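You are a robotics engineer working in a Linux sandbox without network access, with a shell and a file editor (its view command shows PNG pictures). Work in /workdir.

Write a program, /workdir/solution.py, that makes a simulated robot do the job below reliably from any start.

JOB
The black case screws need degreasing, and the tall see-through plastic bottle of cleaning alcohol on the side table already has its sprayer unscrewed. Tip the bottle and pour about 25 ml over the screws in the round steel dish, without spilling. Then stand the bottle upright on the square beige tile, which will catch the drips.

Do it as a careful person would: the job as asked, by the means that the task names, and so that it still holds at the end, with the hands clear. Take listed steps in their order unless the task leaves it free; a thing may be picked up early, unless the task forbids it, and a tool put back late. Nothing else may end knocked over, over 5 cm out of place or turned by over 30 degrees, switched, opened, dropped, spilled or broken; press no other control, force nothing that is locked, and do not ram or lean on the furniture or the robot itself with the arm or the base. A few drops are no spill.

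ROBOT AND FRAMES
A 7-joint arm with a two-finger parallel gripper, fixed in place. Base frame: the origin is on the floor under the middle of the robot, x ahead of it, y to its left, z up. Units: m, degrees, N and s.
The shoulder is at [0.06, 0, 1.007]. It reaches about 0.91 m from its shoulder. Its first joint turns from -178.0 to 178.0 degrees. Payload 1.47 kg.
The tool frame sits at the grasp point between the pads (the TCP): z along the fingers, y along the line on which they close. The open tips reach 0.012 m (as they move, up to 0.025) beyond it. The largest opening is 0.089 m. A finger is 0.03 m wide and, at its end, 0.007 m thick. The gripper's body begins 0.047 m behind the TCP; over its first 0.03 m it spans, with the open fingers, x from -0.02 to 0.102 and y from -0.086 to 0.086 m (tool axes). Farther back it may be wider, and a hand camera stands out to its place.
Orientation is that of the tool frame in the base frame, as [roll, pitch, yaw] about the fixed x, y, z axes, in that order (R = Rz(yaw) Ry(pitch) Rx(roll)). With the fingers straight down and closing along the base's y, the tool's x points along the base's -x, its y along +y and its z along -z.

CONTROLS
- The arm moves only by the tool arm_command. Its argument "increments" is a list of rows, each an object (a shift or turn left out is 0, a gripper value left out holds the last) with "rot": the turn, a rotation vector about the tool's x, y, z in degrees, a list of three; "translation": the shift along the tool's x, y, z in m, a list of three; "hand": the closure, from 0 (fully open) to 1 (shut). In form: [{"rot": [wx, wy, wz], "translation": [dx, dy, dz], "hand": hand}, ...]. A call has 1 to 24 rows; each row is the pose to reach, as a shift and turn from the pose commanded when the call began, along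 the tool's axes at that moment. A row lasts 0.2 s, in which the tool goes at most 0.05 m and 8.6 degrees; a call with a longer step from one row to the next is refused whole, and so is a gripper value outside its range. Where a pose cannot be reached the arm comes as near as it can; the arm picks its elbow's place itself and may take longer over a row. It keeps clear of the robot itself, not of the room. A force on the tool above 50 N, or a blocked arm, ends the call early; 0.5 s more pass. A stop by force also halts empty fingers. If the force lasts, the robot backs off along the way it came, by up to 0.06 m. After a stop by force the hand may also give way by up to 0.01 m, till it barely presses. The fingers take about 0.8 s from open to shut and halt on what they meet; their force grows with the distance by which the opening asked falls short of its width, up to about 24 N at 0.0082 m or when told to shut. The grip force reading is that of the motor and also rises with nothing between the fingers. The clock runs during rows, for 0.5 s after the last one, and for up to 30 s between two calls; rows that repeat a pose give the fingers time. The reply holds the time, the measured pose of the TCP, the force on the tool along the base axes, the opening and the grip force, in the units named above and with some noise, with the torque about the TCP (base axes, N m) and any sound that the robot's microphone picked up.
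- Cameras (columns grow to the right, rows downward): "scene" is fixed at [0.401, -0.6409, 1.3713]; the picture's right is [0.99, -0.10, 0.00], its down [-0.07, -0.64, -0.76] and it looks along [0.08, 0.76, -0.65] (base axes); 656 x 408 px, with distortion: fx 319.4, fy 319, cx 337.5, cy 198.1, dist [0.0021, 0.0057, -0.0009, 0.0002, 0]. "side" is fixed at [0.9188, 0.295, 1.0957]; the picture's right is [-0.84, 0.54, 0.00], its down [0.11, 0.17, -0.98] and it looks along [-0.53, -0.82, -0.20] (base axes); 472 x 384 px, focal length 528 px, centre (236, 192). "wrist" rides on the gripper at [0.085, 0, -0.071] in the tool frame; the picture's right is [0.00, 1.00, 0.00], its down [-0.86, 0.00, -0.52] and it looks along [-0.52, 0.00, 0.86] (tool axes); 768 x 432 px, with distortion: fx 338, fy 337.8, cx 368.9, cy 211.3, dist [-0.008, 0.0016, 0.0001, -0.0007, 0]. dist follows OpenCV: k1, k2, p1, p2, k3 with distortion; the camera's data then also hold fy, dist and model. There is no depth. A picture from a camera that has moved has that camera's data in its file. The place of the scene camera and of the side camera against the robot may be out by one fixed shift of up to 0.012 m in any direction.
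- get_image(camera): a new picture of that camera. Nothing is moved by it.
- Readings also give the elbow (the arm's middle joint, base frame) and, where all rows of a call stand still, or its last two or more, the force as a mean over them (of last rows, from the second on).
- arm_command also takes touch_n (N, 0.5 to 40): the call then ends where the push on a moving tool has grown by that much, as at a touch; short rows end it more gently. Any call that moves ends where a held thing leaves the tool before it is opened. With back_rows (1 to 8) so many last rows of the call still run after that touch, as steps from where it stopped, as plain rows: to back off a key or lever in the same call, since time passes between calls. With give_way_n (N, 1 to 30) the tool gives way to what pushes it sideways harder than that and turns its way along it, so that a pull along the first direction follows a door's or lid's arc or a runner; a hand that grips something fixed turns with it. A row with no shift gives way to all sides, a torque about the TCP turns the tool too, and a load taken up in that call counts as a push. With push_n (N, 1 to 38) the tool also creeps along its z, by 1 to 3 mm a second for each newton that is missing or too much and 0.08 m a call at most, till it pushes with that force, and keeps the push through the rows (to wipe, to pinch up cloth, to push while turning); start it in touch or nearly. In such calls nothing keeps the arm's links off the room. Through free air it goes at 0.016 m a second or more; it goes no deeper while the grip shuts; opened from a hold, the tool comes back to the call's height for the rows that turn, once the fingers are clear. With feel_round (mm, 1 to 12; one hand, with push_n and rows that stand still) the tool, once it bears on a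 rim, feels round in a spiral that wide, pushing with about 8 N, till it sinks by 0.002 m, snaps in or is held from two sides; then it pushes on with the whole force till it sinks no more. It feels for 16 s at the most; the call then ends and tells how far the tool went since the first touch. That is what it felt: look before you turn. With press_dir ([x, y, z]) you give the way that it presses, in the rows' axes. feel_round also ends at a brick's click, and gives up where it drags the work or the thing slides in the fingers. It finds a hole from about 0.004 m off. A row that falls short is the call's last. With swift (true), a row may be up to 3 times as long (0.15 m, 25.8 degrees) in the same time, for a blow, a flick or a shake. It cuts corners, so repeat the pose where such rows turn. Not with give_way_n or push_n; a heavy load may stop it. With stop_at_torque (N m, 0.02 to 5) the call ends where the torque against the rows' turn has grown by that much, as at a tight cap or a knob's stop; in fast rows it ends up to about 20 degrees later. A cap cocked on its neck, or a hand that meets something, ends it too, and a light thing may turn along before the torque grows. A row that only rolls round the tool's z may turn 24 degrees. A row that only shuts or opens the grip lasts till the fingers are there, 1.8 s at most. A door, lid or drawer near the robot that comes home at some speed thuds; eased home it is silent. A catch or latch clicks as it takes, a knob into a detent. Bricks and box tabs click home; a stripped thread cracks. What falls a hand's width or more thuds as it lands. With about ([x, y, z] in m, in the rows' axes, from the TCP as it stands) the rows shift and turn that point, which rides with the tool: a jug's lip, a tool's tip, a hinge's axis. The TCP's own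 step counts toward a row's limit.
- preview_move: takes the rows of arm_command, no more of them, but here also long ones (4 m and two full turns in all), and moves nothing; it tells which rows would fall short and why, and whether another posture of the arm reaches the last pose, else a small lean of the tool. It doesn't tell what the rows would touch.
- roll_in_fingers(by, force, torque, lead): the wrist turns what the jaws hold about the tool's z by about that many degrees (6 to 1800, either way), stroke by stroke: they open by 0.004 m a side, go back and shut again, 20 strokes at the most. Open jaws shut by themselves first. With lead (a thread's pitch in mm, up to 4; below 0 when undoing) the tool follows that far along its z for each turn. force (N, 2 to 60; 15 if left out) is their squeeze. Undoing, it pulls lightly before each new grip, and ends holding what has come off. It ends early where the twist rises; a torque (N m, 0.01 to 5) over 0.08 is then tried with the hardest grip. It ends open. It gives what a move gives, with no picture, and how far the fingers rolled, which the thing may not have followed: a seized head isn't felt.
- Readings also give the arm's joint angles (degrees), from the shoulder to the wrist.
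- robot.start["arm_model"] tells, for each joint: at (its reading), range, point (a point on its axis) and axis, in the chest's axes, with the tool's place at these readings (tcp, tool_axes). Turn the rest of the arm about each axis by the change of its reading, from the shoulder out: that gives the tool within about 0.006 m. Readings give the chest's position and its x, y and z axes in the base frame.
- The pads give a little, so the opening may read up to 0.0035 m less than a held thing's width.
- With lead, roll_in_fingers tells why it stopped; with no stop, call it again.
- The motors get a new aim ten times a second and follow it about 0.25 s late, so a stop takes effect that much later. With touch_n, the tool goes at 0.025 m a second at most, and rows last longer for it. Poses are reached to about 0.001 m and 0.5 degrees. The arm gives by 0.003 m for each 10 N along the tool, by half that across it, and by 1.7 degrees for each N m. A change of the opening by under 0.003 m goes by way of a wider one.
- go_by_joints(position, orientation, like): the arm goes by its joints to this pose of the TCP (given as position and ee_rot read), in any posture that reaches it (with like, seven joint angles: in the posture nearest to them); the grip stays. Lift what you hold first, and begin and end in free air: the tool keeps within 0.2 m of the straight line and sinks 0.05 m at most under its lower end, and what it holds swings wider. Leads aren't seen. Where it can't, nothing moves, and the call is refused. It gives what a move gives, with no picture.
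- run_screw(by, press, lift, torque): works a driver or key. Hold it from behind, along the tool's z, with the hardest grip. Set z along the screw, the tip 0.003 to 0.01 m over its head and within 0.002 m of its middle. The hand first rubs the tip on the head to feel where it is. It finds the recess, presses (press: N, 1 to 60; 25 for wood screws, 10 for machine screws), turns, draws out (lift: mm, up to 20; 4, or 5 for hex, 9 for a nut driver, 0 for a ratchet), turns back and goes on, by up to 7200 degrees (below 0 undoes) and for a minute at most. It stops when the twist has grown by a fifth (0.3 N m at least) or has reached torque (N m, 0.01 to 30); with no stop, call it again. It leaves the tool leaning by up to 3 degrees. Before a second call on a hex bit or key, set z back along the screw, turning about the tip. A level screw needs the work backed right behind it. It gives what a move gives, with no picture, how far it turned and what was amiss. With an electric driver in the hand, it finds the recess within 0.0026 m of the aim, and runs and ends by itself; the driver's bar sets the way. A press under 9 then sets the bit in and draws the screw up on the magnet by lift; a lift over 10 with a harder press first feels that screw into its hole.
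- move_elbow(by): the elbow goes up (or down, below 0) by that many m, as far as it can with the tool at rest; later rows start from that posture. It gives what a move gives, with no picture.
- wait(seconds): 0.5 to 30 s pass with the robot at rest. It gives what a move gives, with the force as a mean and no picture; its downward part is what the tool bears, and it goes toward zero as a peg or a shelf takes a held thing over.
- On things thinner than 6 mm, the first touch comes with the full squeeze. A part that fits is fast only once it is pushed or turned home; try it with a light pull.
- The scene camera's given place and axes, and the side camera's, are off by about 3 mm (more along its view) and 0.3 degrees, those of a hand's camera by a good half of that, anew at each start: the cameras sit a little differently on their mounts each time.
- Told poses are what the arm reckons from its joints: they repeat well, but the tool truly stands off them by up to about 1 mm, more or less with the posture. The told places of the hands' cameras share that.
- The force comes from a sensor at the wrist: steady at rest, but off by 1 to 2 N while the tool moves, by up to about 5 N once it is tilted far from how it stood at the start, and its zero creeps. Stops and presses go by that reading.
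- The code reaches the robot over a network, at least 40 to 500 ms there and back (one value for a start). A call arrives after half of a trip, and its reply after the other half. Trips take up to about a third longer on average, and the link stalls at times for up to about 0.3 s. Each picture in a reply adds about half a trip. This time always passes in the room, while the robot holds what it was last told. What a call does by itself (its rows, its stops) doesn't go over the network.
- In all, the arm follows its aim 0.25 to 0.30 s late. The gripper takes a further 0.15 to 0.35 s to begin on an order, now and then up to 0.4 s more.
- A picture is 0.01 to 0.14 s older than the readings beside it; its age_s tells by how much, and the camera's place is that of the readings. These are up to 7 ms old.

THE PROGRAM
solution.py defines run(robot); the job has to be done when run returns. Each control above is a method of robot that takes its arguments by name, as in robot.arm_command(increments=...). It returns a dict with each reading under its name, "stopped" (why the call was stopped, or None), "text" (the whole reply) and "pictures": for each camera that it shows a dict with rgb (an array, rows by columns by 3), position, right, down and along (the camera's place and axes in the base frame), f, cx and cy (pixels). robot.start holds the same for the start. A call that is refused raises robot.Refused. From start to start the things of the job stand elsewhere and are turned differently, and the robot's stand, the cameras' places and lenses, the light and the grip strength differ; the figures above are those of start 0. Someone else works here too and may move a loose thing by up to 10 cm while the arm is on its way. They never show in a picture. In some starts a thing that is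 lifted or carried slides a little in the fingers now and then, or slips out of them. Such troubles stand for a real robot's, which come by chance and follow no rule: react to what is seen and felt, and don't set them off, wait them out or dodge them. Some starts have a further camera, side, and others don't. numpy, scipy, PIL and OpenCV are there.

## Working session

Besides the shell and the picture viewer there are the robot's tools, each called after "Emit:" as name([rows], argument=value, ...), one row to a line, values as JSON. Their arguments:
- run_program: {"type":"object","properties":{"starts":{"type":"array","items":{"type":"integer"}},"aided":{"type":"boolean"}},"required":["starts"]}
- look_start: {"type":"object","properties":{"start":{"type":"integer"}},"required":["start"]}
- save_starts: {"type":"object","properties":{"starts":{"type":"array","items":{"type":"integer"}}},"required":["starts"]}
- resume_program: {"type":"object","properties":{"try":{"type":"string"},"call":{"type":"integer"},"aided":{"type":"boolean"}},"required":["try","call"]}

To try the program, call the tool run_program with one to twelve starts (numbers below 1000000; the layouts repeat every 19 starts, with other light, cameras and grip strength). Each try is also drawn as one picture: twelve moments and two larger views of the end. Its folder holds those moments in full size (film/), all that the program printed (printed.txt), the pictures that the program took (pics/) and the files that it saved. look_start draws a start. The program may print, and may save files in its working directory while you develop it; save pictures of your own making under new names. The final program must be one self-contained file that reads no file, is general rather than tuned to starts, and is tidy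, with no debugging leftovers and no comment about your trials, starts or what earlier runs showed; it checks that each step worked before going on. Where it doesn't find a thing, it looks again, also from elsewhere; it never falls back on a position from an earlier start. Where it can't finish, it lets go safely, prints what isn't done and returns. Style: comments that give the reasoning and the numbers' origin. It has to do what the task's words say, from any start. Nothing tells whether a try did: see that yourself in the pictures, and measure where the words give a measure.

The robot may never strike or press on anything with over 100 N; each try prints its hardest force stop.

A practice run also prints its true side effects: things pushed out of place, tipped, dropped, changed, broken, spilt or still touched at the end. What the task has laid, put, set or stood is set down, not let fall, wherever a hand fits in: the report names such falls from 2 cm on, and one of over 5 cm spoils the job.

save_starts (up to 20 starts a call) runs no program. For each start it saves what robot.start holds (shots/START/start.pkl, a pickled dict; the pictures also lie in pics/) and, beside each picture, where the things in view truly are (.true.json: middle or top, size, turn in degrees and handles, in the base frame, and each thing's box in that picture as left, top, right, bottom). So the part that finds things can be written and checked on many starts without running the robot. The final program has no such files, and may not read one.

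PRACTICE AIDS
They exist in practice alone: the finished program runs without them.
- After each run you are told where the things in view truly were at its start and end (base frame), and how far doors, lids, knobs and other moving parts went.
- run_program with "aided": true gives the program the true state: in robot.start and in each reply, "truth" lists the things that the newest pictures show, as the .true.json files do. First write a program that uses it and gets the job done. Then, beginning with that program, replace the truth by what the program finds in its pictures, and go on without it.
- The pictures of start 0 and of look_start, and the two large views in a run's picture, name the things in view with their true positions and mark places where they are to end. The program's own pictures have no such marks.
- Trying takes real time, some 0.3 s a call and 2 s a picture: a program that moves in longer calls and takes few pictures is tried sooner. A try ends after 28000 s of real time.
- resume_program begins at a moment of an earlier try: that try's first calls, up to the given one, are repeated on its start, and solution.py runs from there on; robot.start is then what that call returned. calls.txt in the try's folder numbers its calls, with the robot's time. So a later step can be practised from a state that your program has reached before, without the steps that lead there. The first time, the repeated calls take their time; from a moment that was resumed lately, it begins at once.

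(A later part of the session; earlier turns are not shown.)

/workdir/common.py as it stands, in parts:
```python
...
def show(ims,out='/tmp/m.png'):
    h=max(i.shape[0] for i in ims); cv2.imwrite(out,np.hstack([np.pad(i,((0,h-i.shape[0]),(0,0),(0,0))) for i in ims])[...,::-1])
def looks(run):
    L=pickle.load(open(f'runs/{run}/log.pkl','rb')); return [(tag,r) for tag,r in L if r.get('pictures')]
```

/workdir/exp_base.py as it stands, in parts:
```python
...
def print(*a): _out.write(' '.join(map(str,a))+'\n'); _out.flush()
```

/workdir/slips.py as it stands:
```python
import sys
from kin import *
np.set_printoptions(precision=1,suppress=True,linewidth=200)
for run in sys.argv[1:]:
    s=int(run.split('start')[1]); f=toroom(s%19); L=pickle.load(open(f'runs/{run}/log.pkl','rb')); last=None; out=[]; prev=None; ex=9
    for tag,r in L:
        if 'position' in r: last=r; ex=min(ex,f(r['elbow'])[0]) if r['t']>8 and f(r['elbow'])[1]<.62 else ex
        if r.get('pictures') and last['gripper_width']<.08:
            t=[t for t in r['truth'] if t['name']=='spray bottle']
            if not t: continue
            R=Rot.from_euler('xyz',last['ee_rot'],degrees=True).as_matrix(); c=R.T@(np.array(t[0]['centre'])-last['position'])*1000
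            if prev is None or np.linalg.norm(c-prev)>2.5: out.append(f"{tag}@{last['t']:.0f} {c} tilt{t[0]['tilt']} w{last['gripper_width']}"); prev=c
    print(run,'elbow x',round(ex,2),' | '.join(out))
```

Emit:
run_program(starts=[1,2,3,5,6,8,9,11,12,13], aided=true)

```text
start 1: the program crashed; ended at 38 s after 21 calls; force stops 0; side effects: spray bottle tipped; spilled 10 ml or g; something was spilt; picture: runs/005_start1/film.png
truly, at the start (base frame, m): spray bottle middle [0.643, -0.46, 0.865], turned 135.0 degrees; screw dish middle [0.513, -0.341, 0.793], turned -143.0 degrees; ceramic tile middle [0.651, -0.269, 0.784], turned 135.0 degrees; back cover screw middle [0.505, -0.33, 0.79], turned -143.0 degrees; back cover screw middle [0.525, -0.332, 0.79], turned -143.0 degrees; back cover screw middle [0.502, -0.349, 0.79], turned -143.0 degrees; back cover screw middle [0.522, -0.352, 0.79], turned -143.0 degrees
truly, at the end (base frame, m): spray bottle middle [0.561, -0.307, 0.813], turned -168.0 degrees; screw dish middle [0.493, -0.345, 0.793], turned -141.0 degrees; ceramic tile middle [0.66, -0.255, 0.784], turned 142.0 degrees; back cover screw middle [0.509, -0.335, 0.79], turned -140.0 degrees; back cover screw middle [0.506, -0.355, 0.79], turned -140.0 degrees; back cover screw middle [0.489, -0.333, 0.79], turned -140.0 degrees; back cover screw middle [0.487, -0.352, 0.79], turned -140.0 degrees; black plug middle [0.48, -0.481, 0.801], turned -45.0 degrees; travel adaptor middle [0.515, -0.516, 0.807], turned -45.0 degrees; black mains lead middle [0.396, -0.451, 0.787]; wire reel middle [0.554, -0.574, 0.806], turned 145.0 degrees; power strip switch middle [0.724, -0.559, 0.826], turned to -12.0 degrees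 (shut -12.0, open 12.0); appliance connector middle [0.399, -0.52, 0.785], turned 135.0 degrees; television plug middle [0.679, -0.598, 0.838], turned 131.0 degrees; power strip middle [0.649, -0.624, 0.801], turned 131.0 degrees; thermocouple probe middle [0.893, -0.386, 0.799], turned 148.0 degrees
truly, parts that move: power strip switch turns from -12 (shut) to 12 (open) degrees: -12 at the start, -12 to -12 on the way, -12 at the end; pliers handle turns from 0 (shut) to 14 (open) degrees: -0 at the start, -0 to -0 on the way, -0 at the end
Traceback (most recent call last):
  File "solution.py", line 59, in run
    try: go(A,robot)
         ~~^^^^^^^^^
  File "solution.py", line 101, in go
    A.follow([pose(x) for x in np.linspace(70,87,13)[1:]],'tilt'); look('t87')
    ~~~~~~~~^^^^^^^^^^^^^^^^^^^^^^^^^^^^^^^^^^^^^^^^^^^^^^^^^^^^^
  File "solution.py", line 34, in follow
    r=s.robot.arm_command(increments=rows,**kw); s.note(tag,r)
Refused: row 1 steps farther than a row can; nothing moved

start 2: the program ran to its end; ended at 113 s after 62 calls; force stops 0; side effects: none; picture: runs/005_start2/film.png
truly, at the start (base frame, m): spray bottle middle [0.573, -0.46, 0.865], turned 135.0 degrees; screw dish middle [0.467, -0.38, 0.793], turned 19.0 degrees; ceramic tile middle [0.58, -0.269, 0.784], turned 135.0 degrees; black mains lead middle [0.326, -0.451, 0.787]; black plug middle [0.409, -0.481, 0.801], turned -45.0 degrees; back cover screw middle [0.453, -0.385, 0.79], turned 19.0 degrees; back cover screw middle [0.462, -0.367, 0.79], turned 19.0 degrees; appliance connector middle [0.329, -0.52, 0.785], turned 135.0 degrees; back cover screw middle [0.471, -0.394, 0.79], turned 19.0 degrees; back cover screw middle [0.48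, -0.376, 0.79], turned 19.0 degrees; travel adaptor middle [0.444, -0.516, 0.807], turned -45.0 degrees; wire reel middle [0.483, -0.574, 0.806], turned 145.0 degrees
truly, at the end (base frame, m): spray bottle middle [0.581, -0.27, 0.873], turned 152.0 degrees; screw dish middle [0.467, -0.38, 0.793], turned 19.0 degrees; ceramic tile middle [0.58, -0.269, 0.784], turned 135.0 degrees; back cover screw middle [0.471, -0.394, 0.79], turned 19.0 degrees; black plug middle [0.409, -0.481, 0.801], turned -45.0 degrees; black mains lead middle [0.326, -0.451, 0.787]; travel adaptor middle [0.444, -0.516, 0.807], turned -45.0 degrees; appliance connector middle [0.329, -0.52, 0.785], turned 135.0 degrees; wire reel middle [0.483, -0.574, 0.806], turned 145.0 degrees; power strip switch middle [0.653, -0.559, 0.826], turned to -12.0 degrees (shut -12.0, open 12.0); television plug middle [0.608, -0.598, 0.838], turned 131.0 degrees
truly, parts that move: power strip switch turns from -12 (shut) to 12 (open) degrees: -12 at the start, -12 to -12 on the way, -12 at the end; pliers handle turns from 0 (shut) to 14 (open) degrees: -0 at the start, -0 to -0 on the way, -0 at the end

start 3: the program ran to its end; ended at 120 s after 62 calls; force stops 0; side effects: none; picture: runs/005_start3/film.png
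truly, at the start (base frame, m): spray bottle middle [0.537, -0.495, 0.865], turned 135.0 degrees; screw dish middle [0.435, -0.366, 0.793], turned 126.0 degrees; ceramic tile middle [0.544, -0.304, 0.784], turned 135.0 degrees; black mains lead middle [0.29, -0.487, 0.787]; black plug middle [0.374, -0.517, 0.801], turned -45.0 degrees; back cover screw middle [0.424, -0.374, 0.79], turned 126.0 degrees; back cover screw middle [0.427, -0.354, 0.79], turned 126.0 degrees; appliance connector middle [0.293, -0.555, 0.785], turned 135.0 degrees; back cover screw middle [0.443, -0.377, 0.79], turned 126.0 degrees; travel adaptor middle [0.409, -0.552, 0.807], turned -45.0 degrees; back cover screw middle [0.446, -0.357, 0.79], turned 126.0 degrees; wire reel middle [0.448, -0.609, 0.806], turned 145.0 degrees
truly, at the end (base frame, m): spray bottle middle [0.545, -0.305, 0.873], turned 148.0 degrees; screw dish middle [0.435, -0.366, 0.793], turned 126.0 degrees; ceramic tile middle [0.544, -0.304, 0.784], turned 135.0 degrees; back cover screw middle [0.424, -0.374, 0.79], turned 126.0 degrees; black plug middle [0.374, -0.517, 0.801], turned -45.0 degrees; black mains lead middle [0.29, -0.487, 0.787]; travel adaptor middle [0.409, -0.552, 0.807], turned -45.0 degrees; appliance connector middle [0.293, -0.555, 0.785], turned 135.0 degrees; wire reel middle [0.448, -0.609, 0.806], turned 145.0 degrees; power strip switch middle [0.618, -0.594, 0.826], turned to -12.0 degrees (shut -12.0, open 12.0); television plug middle [0.573, -0.633, 0.838], turned 131.0 degrees
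truly, parts that move: power strip switch turns from -12 (shut) to 12 (open) degrees: -12 at the start, -12 to -12 on the way, -12 at the end; pliers handle turns from 0 (shut) to 14 (open) degrees: -0 at the start, -0 to -0 on the way, -0 at the end

start 5: the program ran to its end; ended at 121 s after 62 calls; force stops 0; side effects: none; picture: runs/005_start5/film.png
truly, at the start (base frame, m): spray bottle middle [0.679, -0.495, 0.865], turned 135.0 degrees; screw dish middle [0.535, -0.376, 0.793], turned 108.0 degrees; ceramic tile middle [0.686, -0.304, 0.784], turned 135.0 degrees; back cover screw middle [0.53, -0.363, 0.79], turned 108.0 degrees
truly, at the end (base frame, m): spray bottle middle [0.699, -0.311, 0.873], turned 154.0 degrees; screw dish middle [0.535, -0.376, 0.793], turned 108.0 degrees; ceramic tile middle [0.686, -0.304, 0.784], turned 135.0 degrees; black plug middle [0.515, -0.517, 0.801], turned -45.0 degrees; black mains lead middle [0.432, -0.487, 0.787]; travel adaptor middle [0.55, -0.552, 0.807], turned -45.0 degrees; appliance connector middle [0.435, -0.555, 0.785], turned 135.0 degrees; wire reel middle [0.589, -0.609, 0.806], turned 145.0 degrees; power strip switch middle [0.759, -0.594, 0.826], turned to -12.0 degrees (shut -12.0, open 12.0); television plug middle [0.714, -0.633, 0.838], turned 131.0 degrees
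truly, parts that move: power strip switch turns from -12 (shut) to 12 (open) degrees: -12 at the start, -12 to -12 on the way, -12 at the end; pliers handle turns from 0 (shut) to 14 (open) degrees: -0 at the start, -0 to -0 on the way, -0 at the end

start 6: the program ran to its end; ended at 101 s after 62 calls; force stops 0; side effects: screw dish was pushed out of place; picture: runs/005_start6/film.png
truly, at the start (base frame, m): spray bottle middle [0.573, -0.46, 0.865], turned 135.0 degrees; screw dish middle [0.474, -0.402, 0.793], turned -71.0 degrees; ceramic tile middle [0.58, -0.269, 0.784], turned 135.0 degrees; back cover screw middle [0.47, -0.389, 0.79], turned -71.0 degrees; back cover screw middle [0.461, -0.407, 0.79], turned -71.0 degrees; back cover screw middle [0.488, -0.398, 0.79], turned -71.0 degrees; back cover screw middle [0.479, -0.416, 0.79], turned -71.0 degrees; black plug middle [0.409, -0.481, 0.801], turned -45.0 degrees; black mains lead middle [0.326, -0.451, 0.787]; travel adaptor middle [0.444, -0.516, 0.807], turned -45.0 degrees; appliance connector middle [0.329, -0.52, 0.785], turned 135.0 degrees; wire reel middle [0.483, -0.574, 0.806], turned 145.0 degrees; television plug middle [0.608, -0.598, 0.838], turned 131.0 degrees; power strip switch middle [0.653, -0.559, 0.826], turned to -12.0 degrees (shut -12.0, open 12.0); power strip middle [0.578, -0.624, 0.801], turned 131.0 degrees
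truly, at the end (base frame, m): spray bottle middle [0.497, -0.291, 0.87], turned 84.0 degrees; screw dish middle [0.431, -0.396, 0.793], turned -35.0 degrees; ceramic tile middle [0.58, -0.269, 0.784], turned 135.0 degrees; back cover screw middle [0.45, -0.383, 0.79], turned -37.0 degrees; back cover screw middle [0.434, -0.382, 0.79], turned -39.0 degrees; back cover screw middle [0.451, -0.403, 0.79], turned -34.0 degrees; back cover screw middle [0.432, -0.403, 0.79], turned -34.0 degrees; black plug middle [0.409, -0.481, 0.801], turned -45.0 degrees; black mains lead middle [0.326, -0.451, 0.787]; travel adaptor middle [0.444, -0.516, 0.807], turned -45.0 degrees; power strip switch middle [0.613, -0.53, 0.826], turned to -12.0 degrees (shut -12.0, open 12.0); appliance connector middle [0.329, -0.52, 0.785], turned 135.0 degrees; wire reel middle [0.483, -0.574, 0.806], turned 145.0 degrees; television plug middle [0.577, -0.578, 0.838], turned 143.0 degrees; power strip middle [0.553, -0.61, 0.801], turned 143.0 degrees
truly, parts that move: power strip switch turns from -12 (shut) to 12 (open) degrees: -12 at the start, -12 to -12 on the way, -12 at the end; pliers handle turns from 0 (shut) to 14 (open) degrees: -0 at the start, -0 to -0 on the way, -0 at the end

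start 8: the program ran to its end; ended at 108 s after 62 calls; force stops 0; side effects: none; picture: runs/005_start8/film.png
truly, at the start (base frame, m): spray bottle middle [0.643, -0.53, 0.865], turned 135.0 degrees; screw dish middle [0.575, -0.466, 0.793], turned 45.0 degrees; ceramic tile middle [0.651, -0.339, 0.784], turned 135.0 degrees; sprayer collar middle [0.514, 0.211, 0.793], turned 155.0 degrees; spray head middle [0.54, 0.314, 0.797], slid to -0.0 (shut 0.0, open 0.005)
truly, at the end (base frame, m): spray bottle middle [0.652, -0.34, 0.873], turned 147.0 degrees; screw dish middle [0.575, -0.466, 0.793], turned 45.0 degrees; ceramic tile middle [0.651, -0.339, 0.784], turned 135.0 degrees; back cover screw middle [0.565, -0.476, 0.79], turned 45.0 degrees; black plug middle [0.48, -0.552, 0.801], turned -45.0 degrees; black mains lead middle [0.396, -0.522, 0.787]; travel adaptor middle [0.515, -0.587, 0.807], turned -45.0 degrees; appliance connector middle [0.399, -0.59, 0.785], turned 135.0 degrees; wire reel middle [0.554, -0.644, 0.806], turned 145.0 degrees; power strip switch middle [0.724, -0.63, 0.826], turned to -12.0 degrees (shut -12.0, open 12.0); television plug middle [0.679, -0.669, 0.838], turned 131.0 degrees
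truly, parts that move: spray head slides from 0 (shut) to 5 (open) mm: -0 at the start, -0 to -0 on the way, -0 at the end; power strip switch turns from -12 (shut) to 12 (open) degrees: -12 at the start, -12 to -12 on the way, -12 at the end; pliers handle turns from 0 (shut) to 14 (open) degrees: -0 at the start, -0 to -0 on the way, -0 at the end

start 9: the program ran to its end; ended at 106 s after 62 calls; force stops 0; side effects: none; picture: runs/005_start9/film.png
truly, at the start (base frame, m): spray bottle middle [0.537, -0.424, 0.865], turned 135.0 degrees; screw dish middle [0.466, -0.312, 0.793], turned -143.0 degrees; ceramic tile middle [0.544, -0.233, 0.784], turned 135.0 degrees; sprayer collar middle [0.408, 0.317, 0.793], turned 155.0 degrees; back cover screw middle [0.458, -0.301, 0.79], turned -143.0 degrees; back cover screw middle [0.477, -0.303, 0.79], turned -143.0 degrees
truly, at the end (base frame, m): spray bottle middle [0.554, -0.237, 0.873], turned 157.0 degrees; screw dish middle [0.466, -0.312, 0.793], turned -143.0 degrees; ceramic tile middle [0.544, -0.233, 0.784], turned 135.0 degrees; back cover screw middle [0.458, -0.301, 0.79], turned -143.0 degrees; back cover screw middle [0.477, -0.303, 0.79], turned -143.0 degrees; back cover screw middle [0.455, -0.32, 0.79], turned -143.0 degrees; back cover screw middle [0.474, -0.323, 0.79], turned -143.0 degrees; black plug middle [0.374, -0.446, 0.801], turned -45.0 degrees; black mains lead middle [0.29, -0.416, 0.787]; travel adaptor middle [0.409, -0.481, 0.807], turned -45.0 degrees; appliance connector middle [0.293, -0.484, 0.785], turned 135.0 degrees; wire reel middle [0.448, -0.538, 0.806], turned 145.0 degrees; power strip switch middle [0.618, -0.523, 0.826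], turned to -12.0 degrees (shut -12.0, open 12.0); television plug middle [0.573, -0.563, 0.838], turned 131.0 degrees
truly, parts that move: power strip switch turns from -12 (shut) to 12 (open) degrees: -12 at the start, -12 to -12 on the way, -12 at the end; pliers handle turns from 0 (shut) to 14 (open) degrees: -0 at the start, -0 to -0 on the way, -0 at the end

start 11: the program ran to its end; ended at 109 s after 62 calls; force stops 0; side effects: none; picture: runs/005_start11/film.png
truly, at the start (base frame, m): spray bottle middle [0.608, -0.495, 0.865], turned 135.0 degrees; screw dish middle [0.494, -0.416, 0.793], turned -72.0 degrees; ceramic tile middle [0.615, -0.304, 0.784], turned 135.0 degrees
truly, at the end (base frame, m): spray bottle middle [0.615, -0.306, 0.873], turned 151.0 degrees; screw dish middle [0.494, -0.416, 0.793], turned -72.0 degrees; ceramic tile middle [0.615, -0.304, 0.784], turned 135.0 degrees; back cover screw middle [0.48, -0.42, 0.79], turned -72.0 degrees; back cover screw middle [0.498, -0.429, 0.79], turned -72.0 degrees; black plug middle [0.445, -0.517, 0.801], turned -45.0 degrees; black mains lead middle [0.361, -0.487, 0.787]; travel adaptor middle [0.48, -0.552, 0.807], turned -45.0 degrees; appliance connector middle [0.364, -0.555, 0.785], turned 135.0 degrees; wire reel middle [0.518, -0.609, 0.806], turned 145.0 degrees; power strip switch middle [0.689, -0.594, 0.826], turned to -12.0 degrees (shut -12.0, open 12.0); television plug middle [0.644, -0.633, 0.838], turned 131.0 degrees
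truly, parts that move: power strip switch turns from -12 (shut) to 12 (open) degrees: -12 at the start, -12 to -12 on the way, -12 at the end; pliers handle turns from 0 (shut) to 14 (open) degrees: -0 at the start, -0 to -0 on the way, -0 at the end

start 12: the program ran to its end; ended at 106 s after 62 calls; force stops 0; side effects: none; picture: runs/005_start12/film.png
truly, at the start (base frame, m): spray bottle middle [0.643, -0.46, 0.865], turned 135.0 degrees; screw dish middle [0.541, -0.329, 0.793], turned -137.0 degrees; ceramic tile middle [0.651, -0.269, 0.784], turned 135.0 degrees; back cover screw middle [0.531, -0.319, 0.79], turned -137.0 degrees; back cover screw middle [0.551, -0.319, 0.79], turned -137.0 degrees; back cover screw middle [0.531, -0.338, 0.79], turned -137.0 degrees; back cover screw middle [0.55, -0.339, 0.79], turned -137.0 degrees
truly, at the end (base frame, m): spray bottle middle [0.651, -0.272, 0.873], turned 148.0 degrees; screw dish middle [0.541, -0.329, 0.793], turned -137.0 degrees; ceramic tile middle [0.651, -0.269, 0.784], turned 135.0 degrees; back cover screw middle [0.531, -0.319, 0.79], turned -137.0 degrees; back cover screw middle [0.531, -0.338, 0.79], turned -137.0 degrees; black plug middle [0.48, -0.481, 0.801], turned -45.0 degrees; black mains lead middle [0.396, -0.451, 0.787]; travel adaptor middle [0.515, -0.516, 0.807], turned -45.0 degrees; appliance connector middle [0.399, -0.52, 0.785], turned 135.0 degrees; wire reel middle [0.554, -0.574, 0.806], turned 145.0 degrees; power strip switch middle [0.724, -0.559, 0.826], turned to -12.0 degrees (shut -12.0, open 12.0); television plug middle [0.679, -0.598, 0.838], turned 131.0 degrees; power strip middle [0.649, -0.624, 0.801], turned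 131.0 degrees
truly, parts that move: power strip switch turns from -12 (shut) to 12 (open) degrees: -12 at the start, -12 to -12 on the way, -12 at the end; pliers handle turns from 0 (shut) to 14 (open) degrees: -0 at the start, -0 to -0 on the way, -0 at the end

start 13: the program ran to its end; ended at 113 s after 62 calls; force stops 0; side effects: none; picture: runs/005_start13/film.png
truly, at the start (base frame, m): spray bottle middle [0.537, -0.424, 0.865], turned 135.0 degrees; screw dish middle [0.394, -0.317, 0.793], turned -109.0 degrees; ceramic tile middle [0.544, -0.233, 0.784], turned 135.0 degrees; back cover screw middle [0.399, -0.304, 0.79], turned -109.0 degrees; back cover screw middle [0.381, -0.313, 0.79], turned -109.0 degrees; back cover screw middle [0.407, -0.322, 0.79], turned -109.0 degrees; back cover screw middle [0.389, -0.331, 0.79], turned -109.0 degrees
truly, at the end (base frame, m): spray bottle middle [0.546, -0.234, 0.873], turned 154.0 degrees; screw dish middle [0.394, -0.317, 0.793], turned -109.0 degrees; ceramic tile middle [0.544, -0.233, 0.784], turned 135.0 degrees; back cover screw middle [0.381, -0.313, 0.79], turned -109.0 degrees; black plug middle [0.374, -0.446, 0.801], turned -45.0 degrees; black mains lead middle [0.29, -0.416, 0.787]; travel adaptor middle [0.409, -0.481, 0.807], turned -45.0 degrees; appliance connector middle [0.293, -0.484, 0.785], turned 135.0 degrees; wire reel middle [0.448, -0.538, 0.806], turned 145.0 degrees; power strip switch middle [0.618, -0.523, 0.826], turned to -12.0 degrees (shut -12.0, open 12.0); television plug middle [0.573, -0.563, 0.838], turned 131.0 degrees; power strip middle [0.543, -0.589, 0.801], turned 131.0 degrees
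truly, parts that move: power strip switch turns from -12 (shut) to 12 (open) degrees: -12 at the start, -12 to -12 on the way, -12 at the end; pliers handle turns from 0 (shut) to 14 (open) degrees: -0 at the start, -0 to -0 on the way, -0 at the end
```

```bash
cd /workdir; python3 slips.py $(ls runs | grep ^005); grep 'MOVED' runs/005_*/notes.txt | grep -v released | cut -c1-160; for s in 1 6; do grep -h 'stopped' runs/005_start$s/notes.txt | cut -c1-420 | head -3; done
python3 - <<'E'
from kin import *
np.set_printoptions(precision=3,suppress=True,linewidth=200)
for run in ('005_start1','005_start6'):
  L=pickle.load(open(f'runs/{run}/log.pkl','rb'))
  for tag,r in L[10:24]:
    if 'position' in r:
        t=[t for t in r['truth'] if t['name']=='spray bottle']
        print(run[-1],tag,r['t'],r['position'],t and (t[0]['centre'],t[0]['tilt']),r['gripper_width'],r['gripper_force'],r['wrist_force'][2])
E
```

```text
005_start1 elbow x -0.11 gripped@24 [-7.3 -0.1  7.4] tilt0 w0.0661 | level@31 [-46.4  -0.2  22.5] tilt0 w0.0655 | t70@37 [-11.4  69.7  54.6] tilt90 w0.0
005_start11 elbow x -0.09 gripped@21 [-7.6 -0.1  6.7] tilt0 w0.0652 | tile@98 [-14.4  -0.1   6.1] tilt2 w0.0648
005_start12 elbow x -0.11 gripped@19 [-6.9  0.6  7.1] tilt0 w0.066
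005_start13 elbow x -0.05 gripped@20 [-8.2 -0.2  6.3] tilt0 w0.0657 | above@104 [-15.    0.3   7.1] tilt2 w0.0648
005_start2 elbow x -0.08 gripped@22 [-7.5 -0.   5.7] tilt0 w0.0653
005_start3 elbow x -0.03 gripped@22 [-8.5 -0.   8. ] tilt0 w0.0649
005_start5 elbow x -0.12 gripped@22 [-7.4 -1.1  6.9] tilt0 w0.0659 | t70@34 [-5.5  0.9  6.7] tilt69 w0.0659 | level@105 [-17.2  -0.6   8. ] tilt11 w0.0646 | tile@108 [-19.8  -0.8   8.6] tilt11 w0.0646
005_start6 elbow x -0.08 gripped@17 [-9.6  0.   7.5] tilt0 w0.0653 | level@22 [-55.7   0.3  28.7] tilt0 w0.0653 | t70@28 [-45.5   4.2  45.1] tilt53 w0.0653 | t87@32 [-39.8   5.1  52.2] tilt64 w0.0653 | t70b@46 [-42.8   4.5  49.3] tilt51 w0.0653 | level@54 [-53.7   3.9  37. ] tilt10 w0.0647 | t70@64 [-41.3   3.6  51.3] tilt51 w0.0647 | t87@67 [-39.    4.2  54.1] tilt64 w0.0647 | pour@70 [-35.9   3.6  55.6] tilt66 w0.0647 | t70b@82 [-43.2   4.4  50.4] tilt52 w0.0647 | level@90 [-58.8   1.4  30.9] tilt1 w0.0644 | tile@93 [-60.8   0.2  33. ] tilt0 w0.0634 | above@96 [-61.2   5.4  17. ] tilt18 w0.064
005_start8 elbow x -0.09 gripped@19 [-9.  -0.4  7.1] tilt0 w0.0651
005_start9 elbow x -0.05 gripped@18 [-8.1 -0.1  6.2] tilt0 w0.0651 | t70@29 [-11.3   0.4   7.1] tilt67 w0.0649 | level@56 [-16.3  -0.4   8.1] tilt7 w0.0649 | t70@66 [-26.2  -0.4  11.8] tilt65 w0.0649
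runs/005_start1/notes.txt:## MOVED t70 screw dish [ 0.513 -0.341  0.793] [ 0.494 -0.345  0.793]
runs/005_start1/notes.txt:## MOVED t70 ceramic tile [ 0.651 -0.269  0.784] [ 0.66  -0.255  0.784]
runs/005_start6/notes.txt:## MOVED tile screw dish [ 0.474 -0.402  0.793] [ 0.431 -0.396  0.793]
runs/005_start6/notes.txt:## MOVED end spray bottle [ 0.548 -0.28   0.874] [ 0.497 -0.291  0.87 ]
tilt t 36.8 [0.5797, -0.2951, 0.9014] [-128.3, -15.4, -126.4] F [-0.3, -0.3, 0.6] M [0.07, 0.02, 0.07] w 0.0 20.6 [-35.6, 26.1, 25.6, 124.0, 63.6, -39.9, 27.1] stopped in row 24: the held thing left the tool; the commanded pose is now the measured one []
stopped in row 24: the held thing left the tool; the commanded pose is now the measured one
## down t 96.7 [0.5804, -0.2729, 0.9414] [173.7, -72.5, -22.1] F [0.2, 0.4, 0.7] M [-0.03, -0.02, -0.04] w 0.064 22.0 [-46.5, 25.6, 22.3, 141.1, 6.1, -58.3, -13.5] stopped in row 2: the force on the tool changed by as much as was asked; the commanded pose now lies on the row's line, as far along as the tool got []
stopped in row 2: the force on the tool changed by as much as was asked; the commanded pose now lies on the row's line, as far along as the tool got
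1 move 20.9 [0.6384, -0.4595, 0.8742] ([0.643, -0.46, 0.865], 0) 0.0887 0.1 0.7
1 grip 24.2 [0.6385, -0.4593, 0.8744] ([0.642, -0.462, 0.865], 0) 0.0661 27.9 0.5
1 move 27.6 [0.639, -0.4589, 0.9244] ([0.643, -0.462, 0.873], 0) 0.0655 27.3 -1.2
1 wait 30.6 [0.639, -0.4589, 0.9243] ([0.643, -0.462, 0.873], 0) 0.0655 27.8 -1.1
1 tilt 36.8 [0.5797, -0.2951, 0.9014] ([0.561, -0.307, 0.813], 90) 0.0 20.6 0.6
6 move 14.7 [0.5695, -0.4584, 0.8761] ([0.573, -0.46, 0.865], 0) 0.0888 0.1 0.3
6 grip 16.9 [0.5692, -0.4584, 0.8766] ([0.572, -0.461, 0.865], 0) 0.0653 21.6 2.7
6 move 19.6 [0.57, -0.458, 0.9272] ([0.576, -0.464, 0.865], 0) 0.0653 22.1 3.1
6 wait 22.2 [0.57, -0.458, 0.9271] ([0.576, -0.464, 0.865], 0) 0.0653 22.0 3.1
6 tilt 28.5 [0.5495, -0.3592, 0.8958] ([0.602, -0.355, 0.859], 53) 0.0653 21.3 0.1
6 tilt 31.6 [0.5504, -0.3585, 0.8708] ([0.611, -0.358, 0.845], 64) 0.0653 20.8 0.3
6 tilt 33.9 [0.5488, -0.3602, 0.8634] ([0.611, -0.359, 0.842], 67) 0.0647 21.4 0.2
```

```bash
cd /workdir; grep POUR runs/005_*/notes.txt | awk '{printf "%s %.1f %.1f; ", substr($1,10,8),$3,$5}'; python3 - <<'E'
from common import *
o=[]
for run in ['004_start4','004_start7']+['005_start%d'%s for s in (2,3,5,8,9,11,12,13)]:
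    L=[r['pictures']['wrist'] for t,r in looks(run) if t=='t70b']
    o.append(np.vstack([p['rgb'][0:220,498:768] for p in L]))
show([np.vstack([np.hstack(o[:5]),np.hstack(o[5:])])])
E
```

```text
start11/ 93.4 93.0; start11/ 94.0 93.9; start12/ 93.4 93.2; start12/ 94.1 94.0; start13/ 92.5 92.4; start13/ 93.0 92.7; start2/n 93.0 93.0; start2/n 93.5 93.3; start3/n 93.5 93.3; start3/n 94.6 94.3; start5/n 92.3 92.0; start5/n 92.9 92.7; start6/n 92.2 92.2; start6/n 93.0 93.3; start8/n 92.3 92.3; start8/n 93.1 93.4; start9/n 92.4 92.3; start9/n 92.9 92.9; 
```

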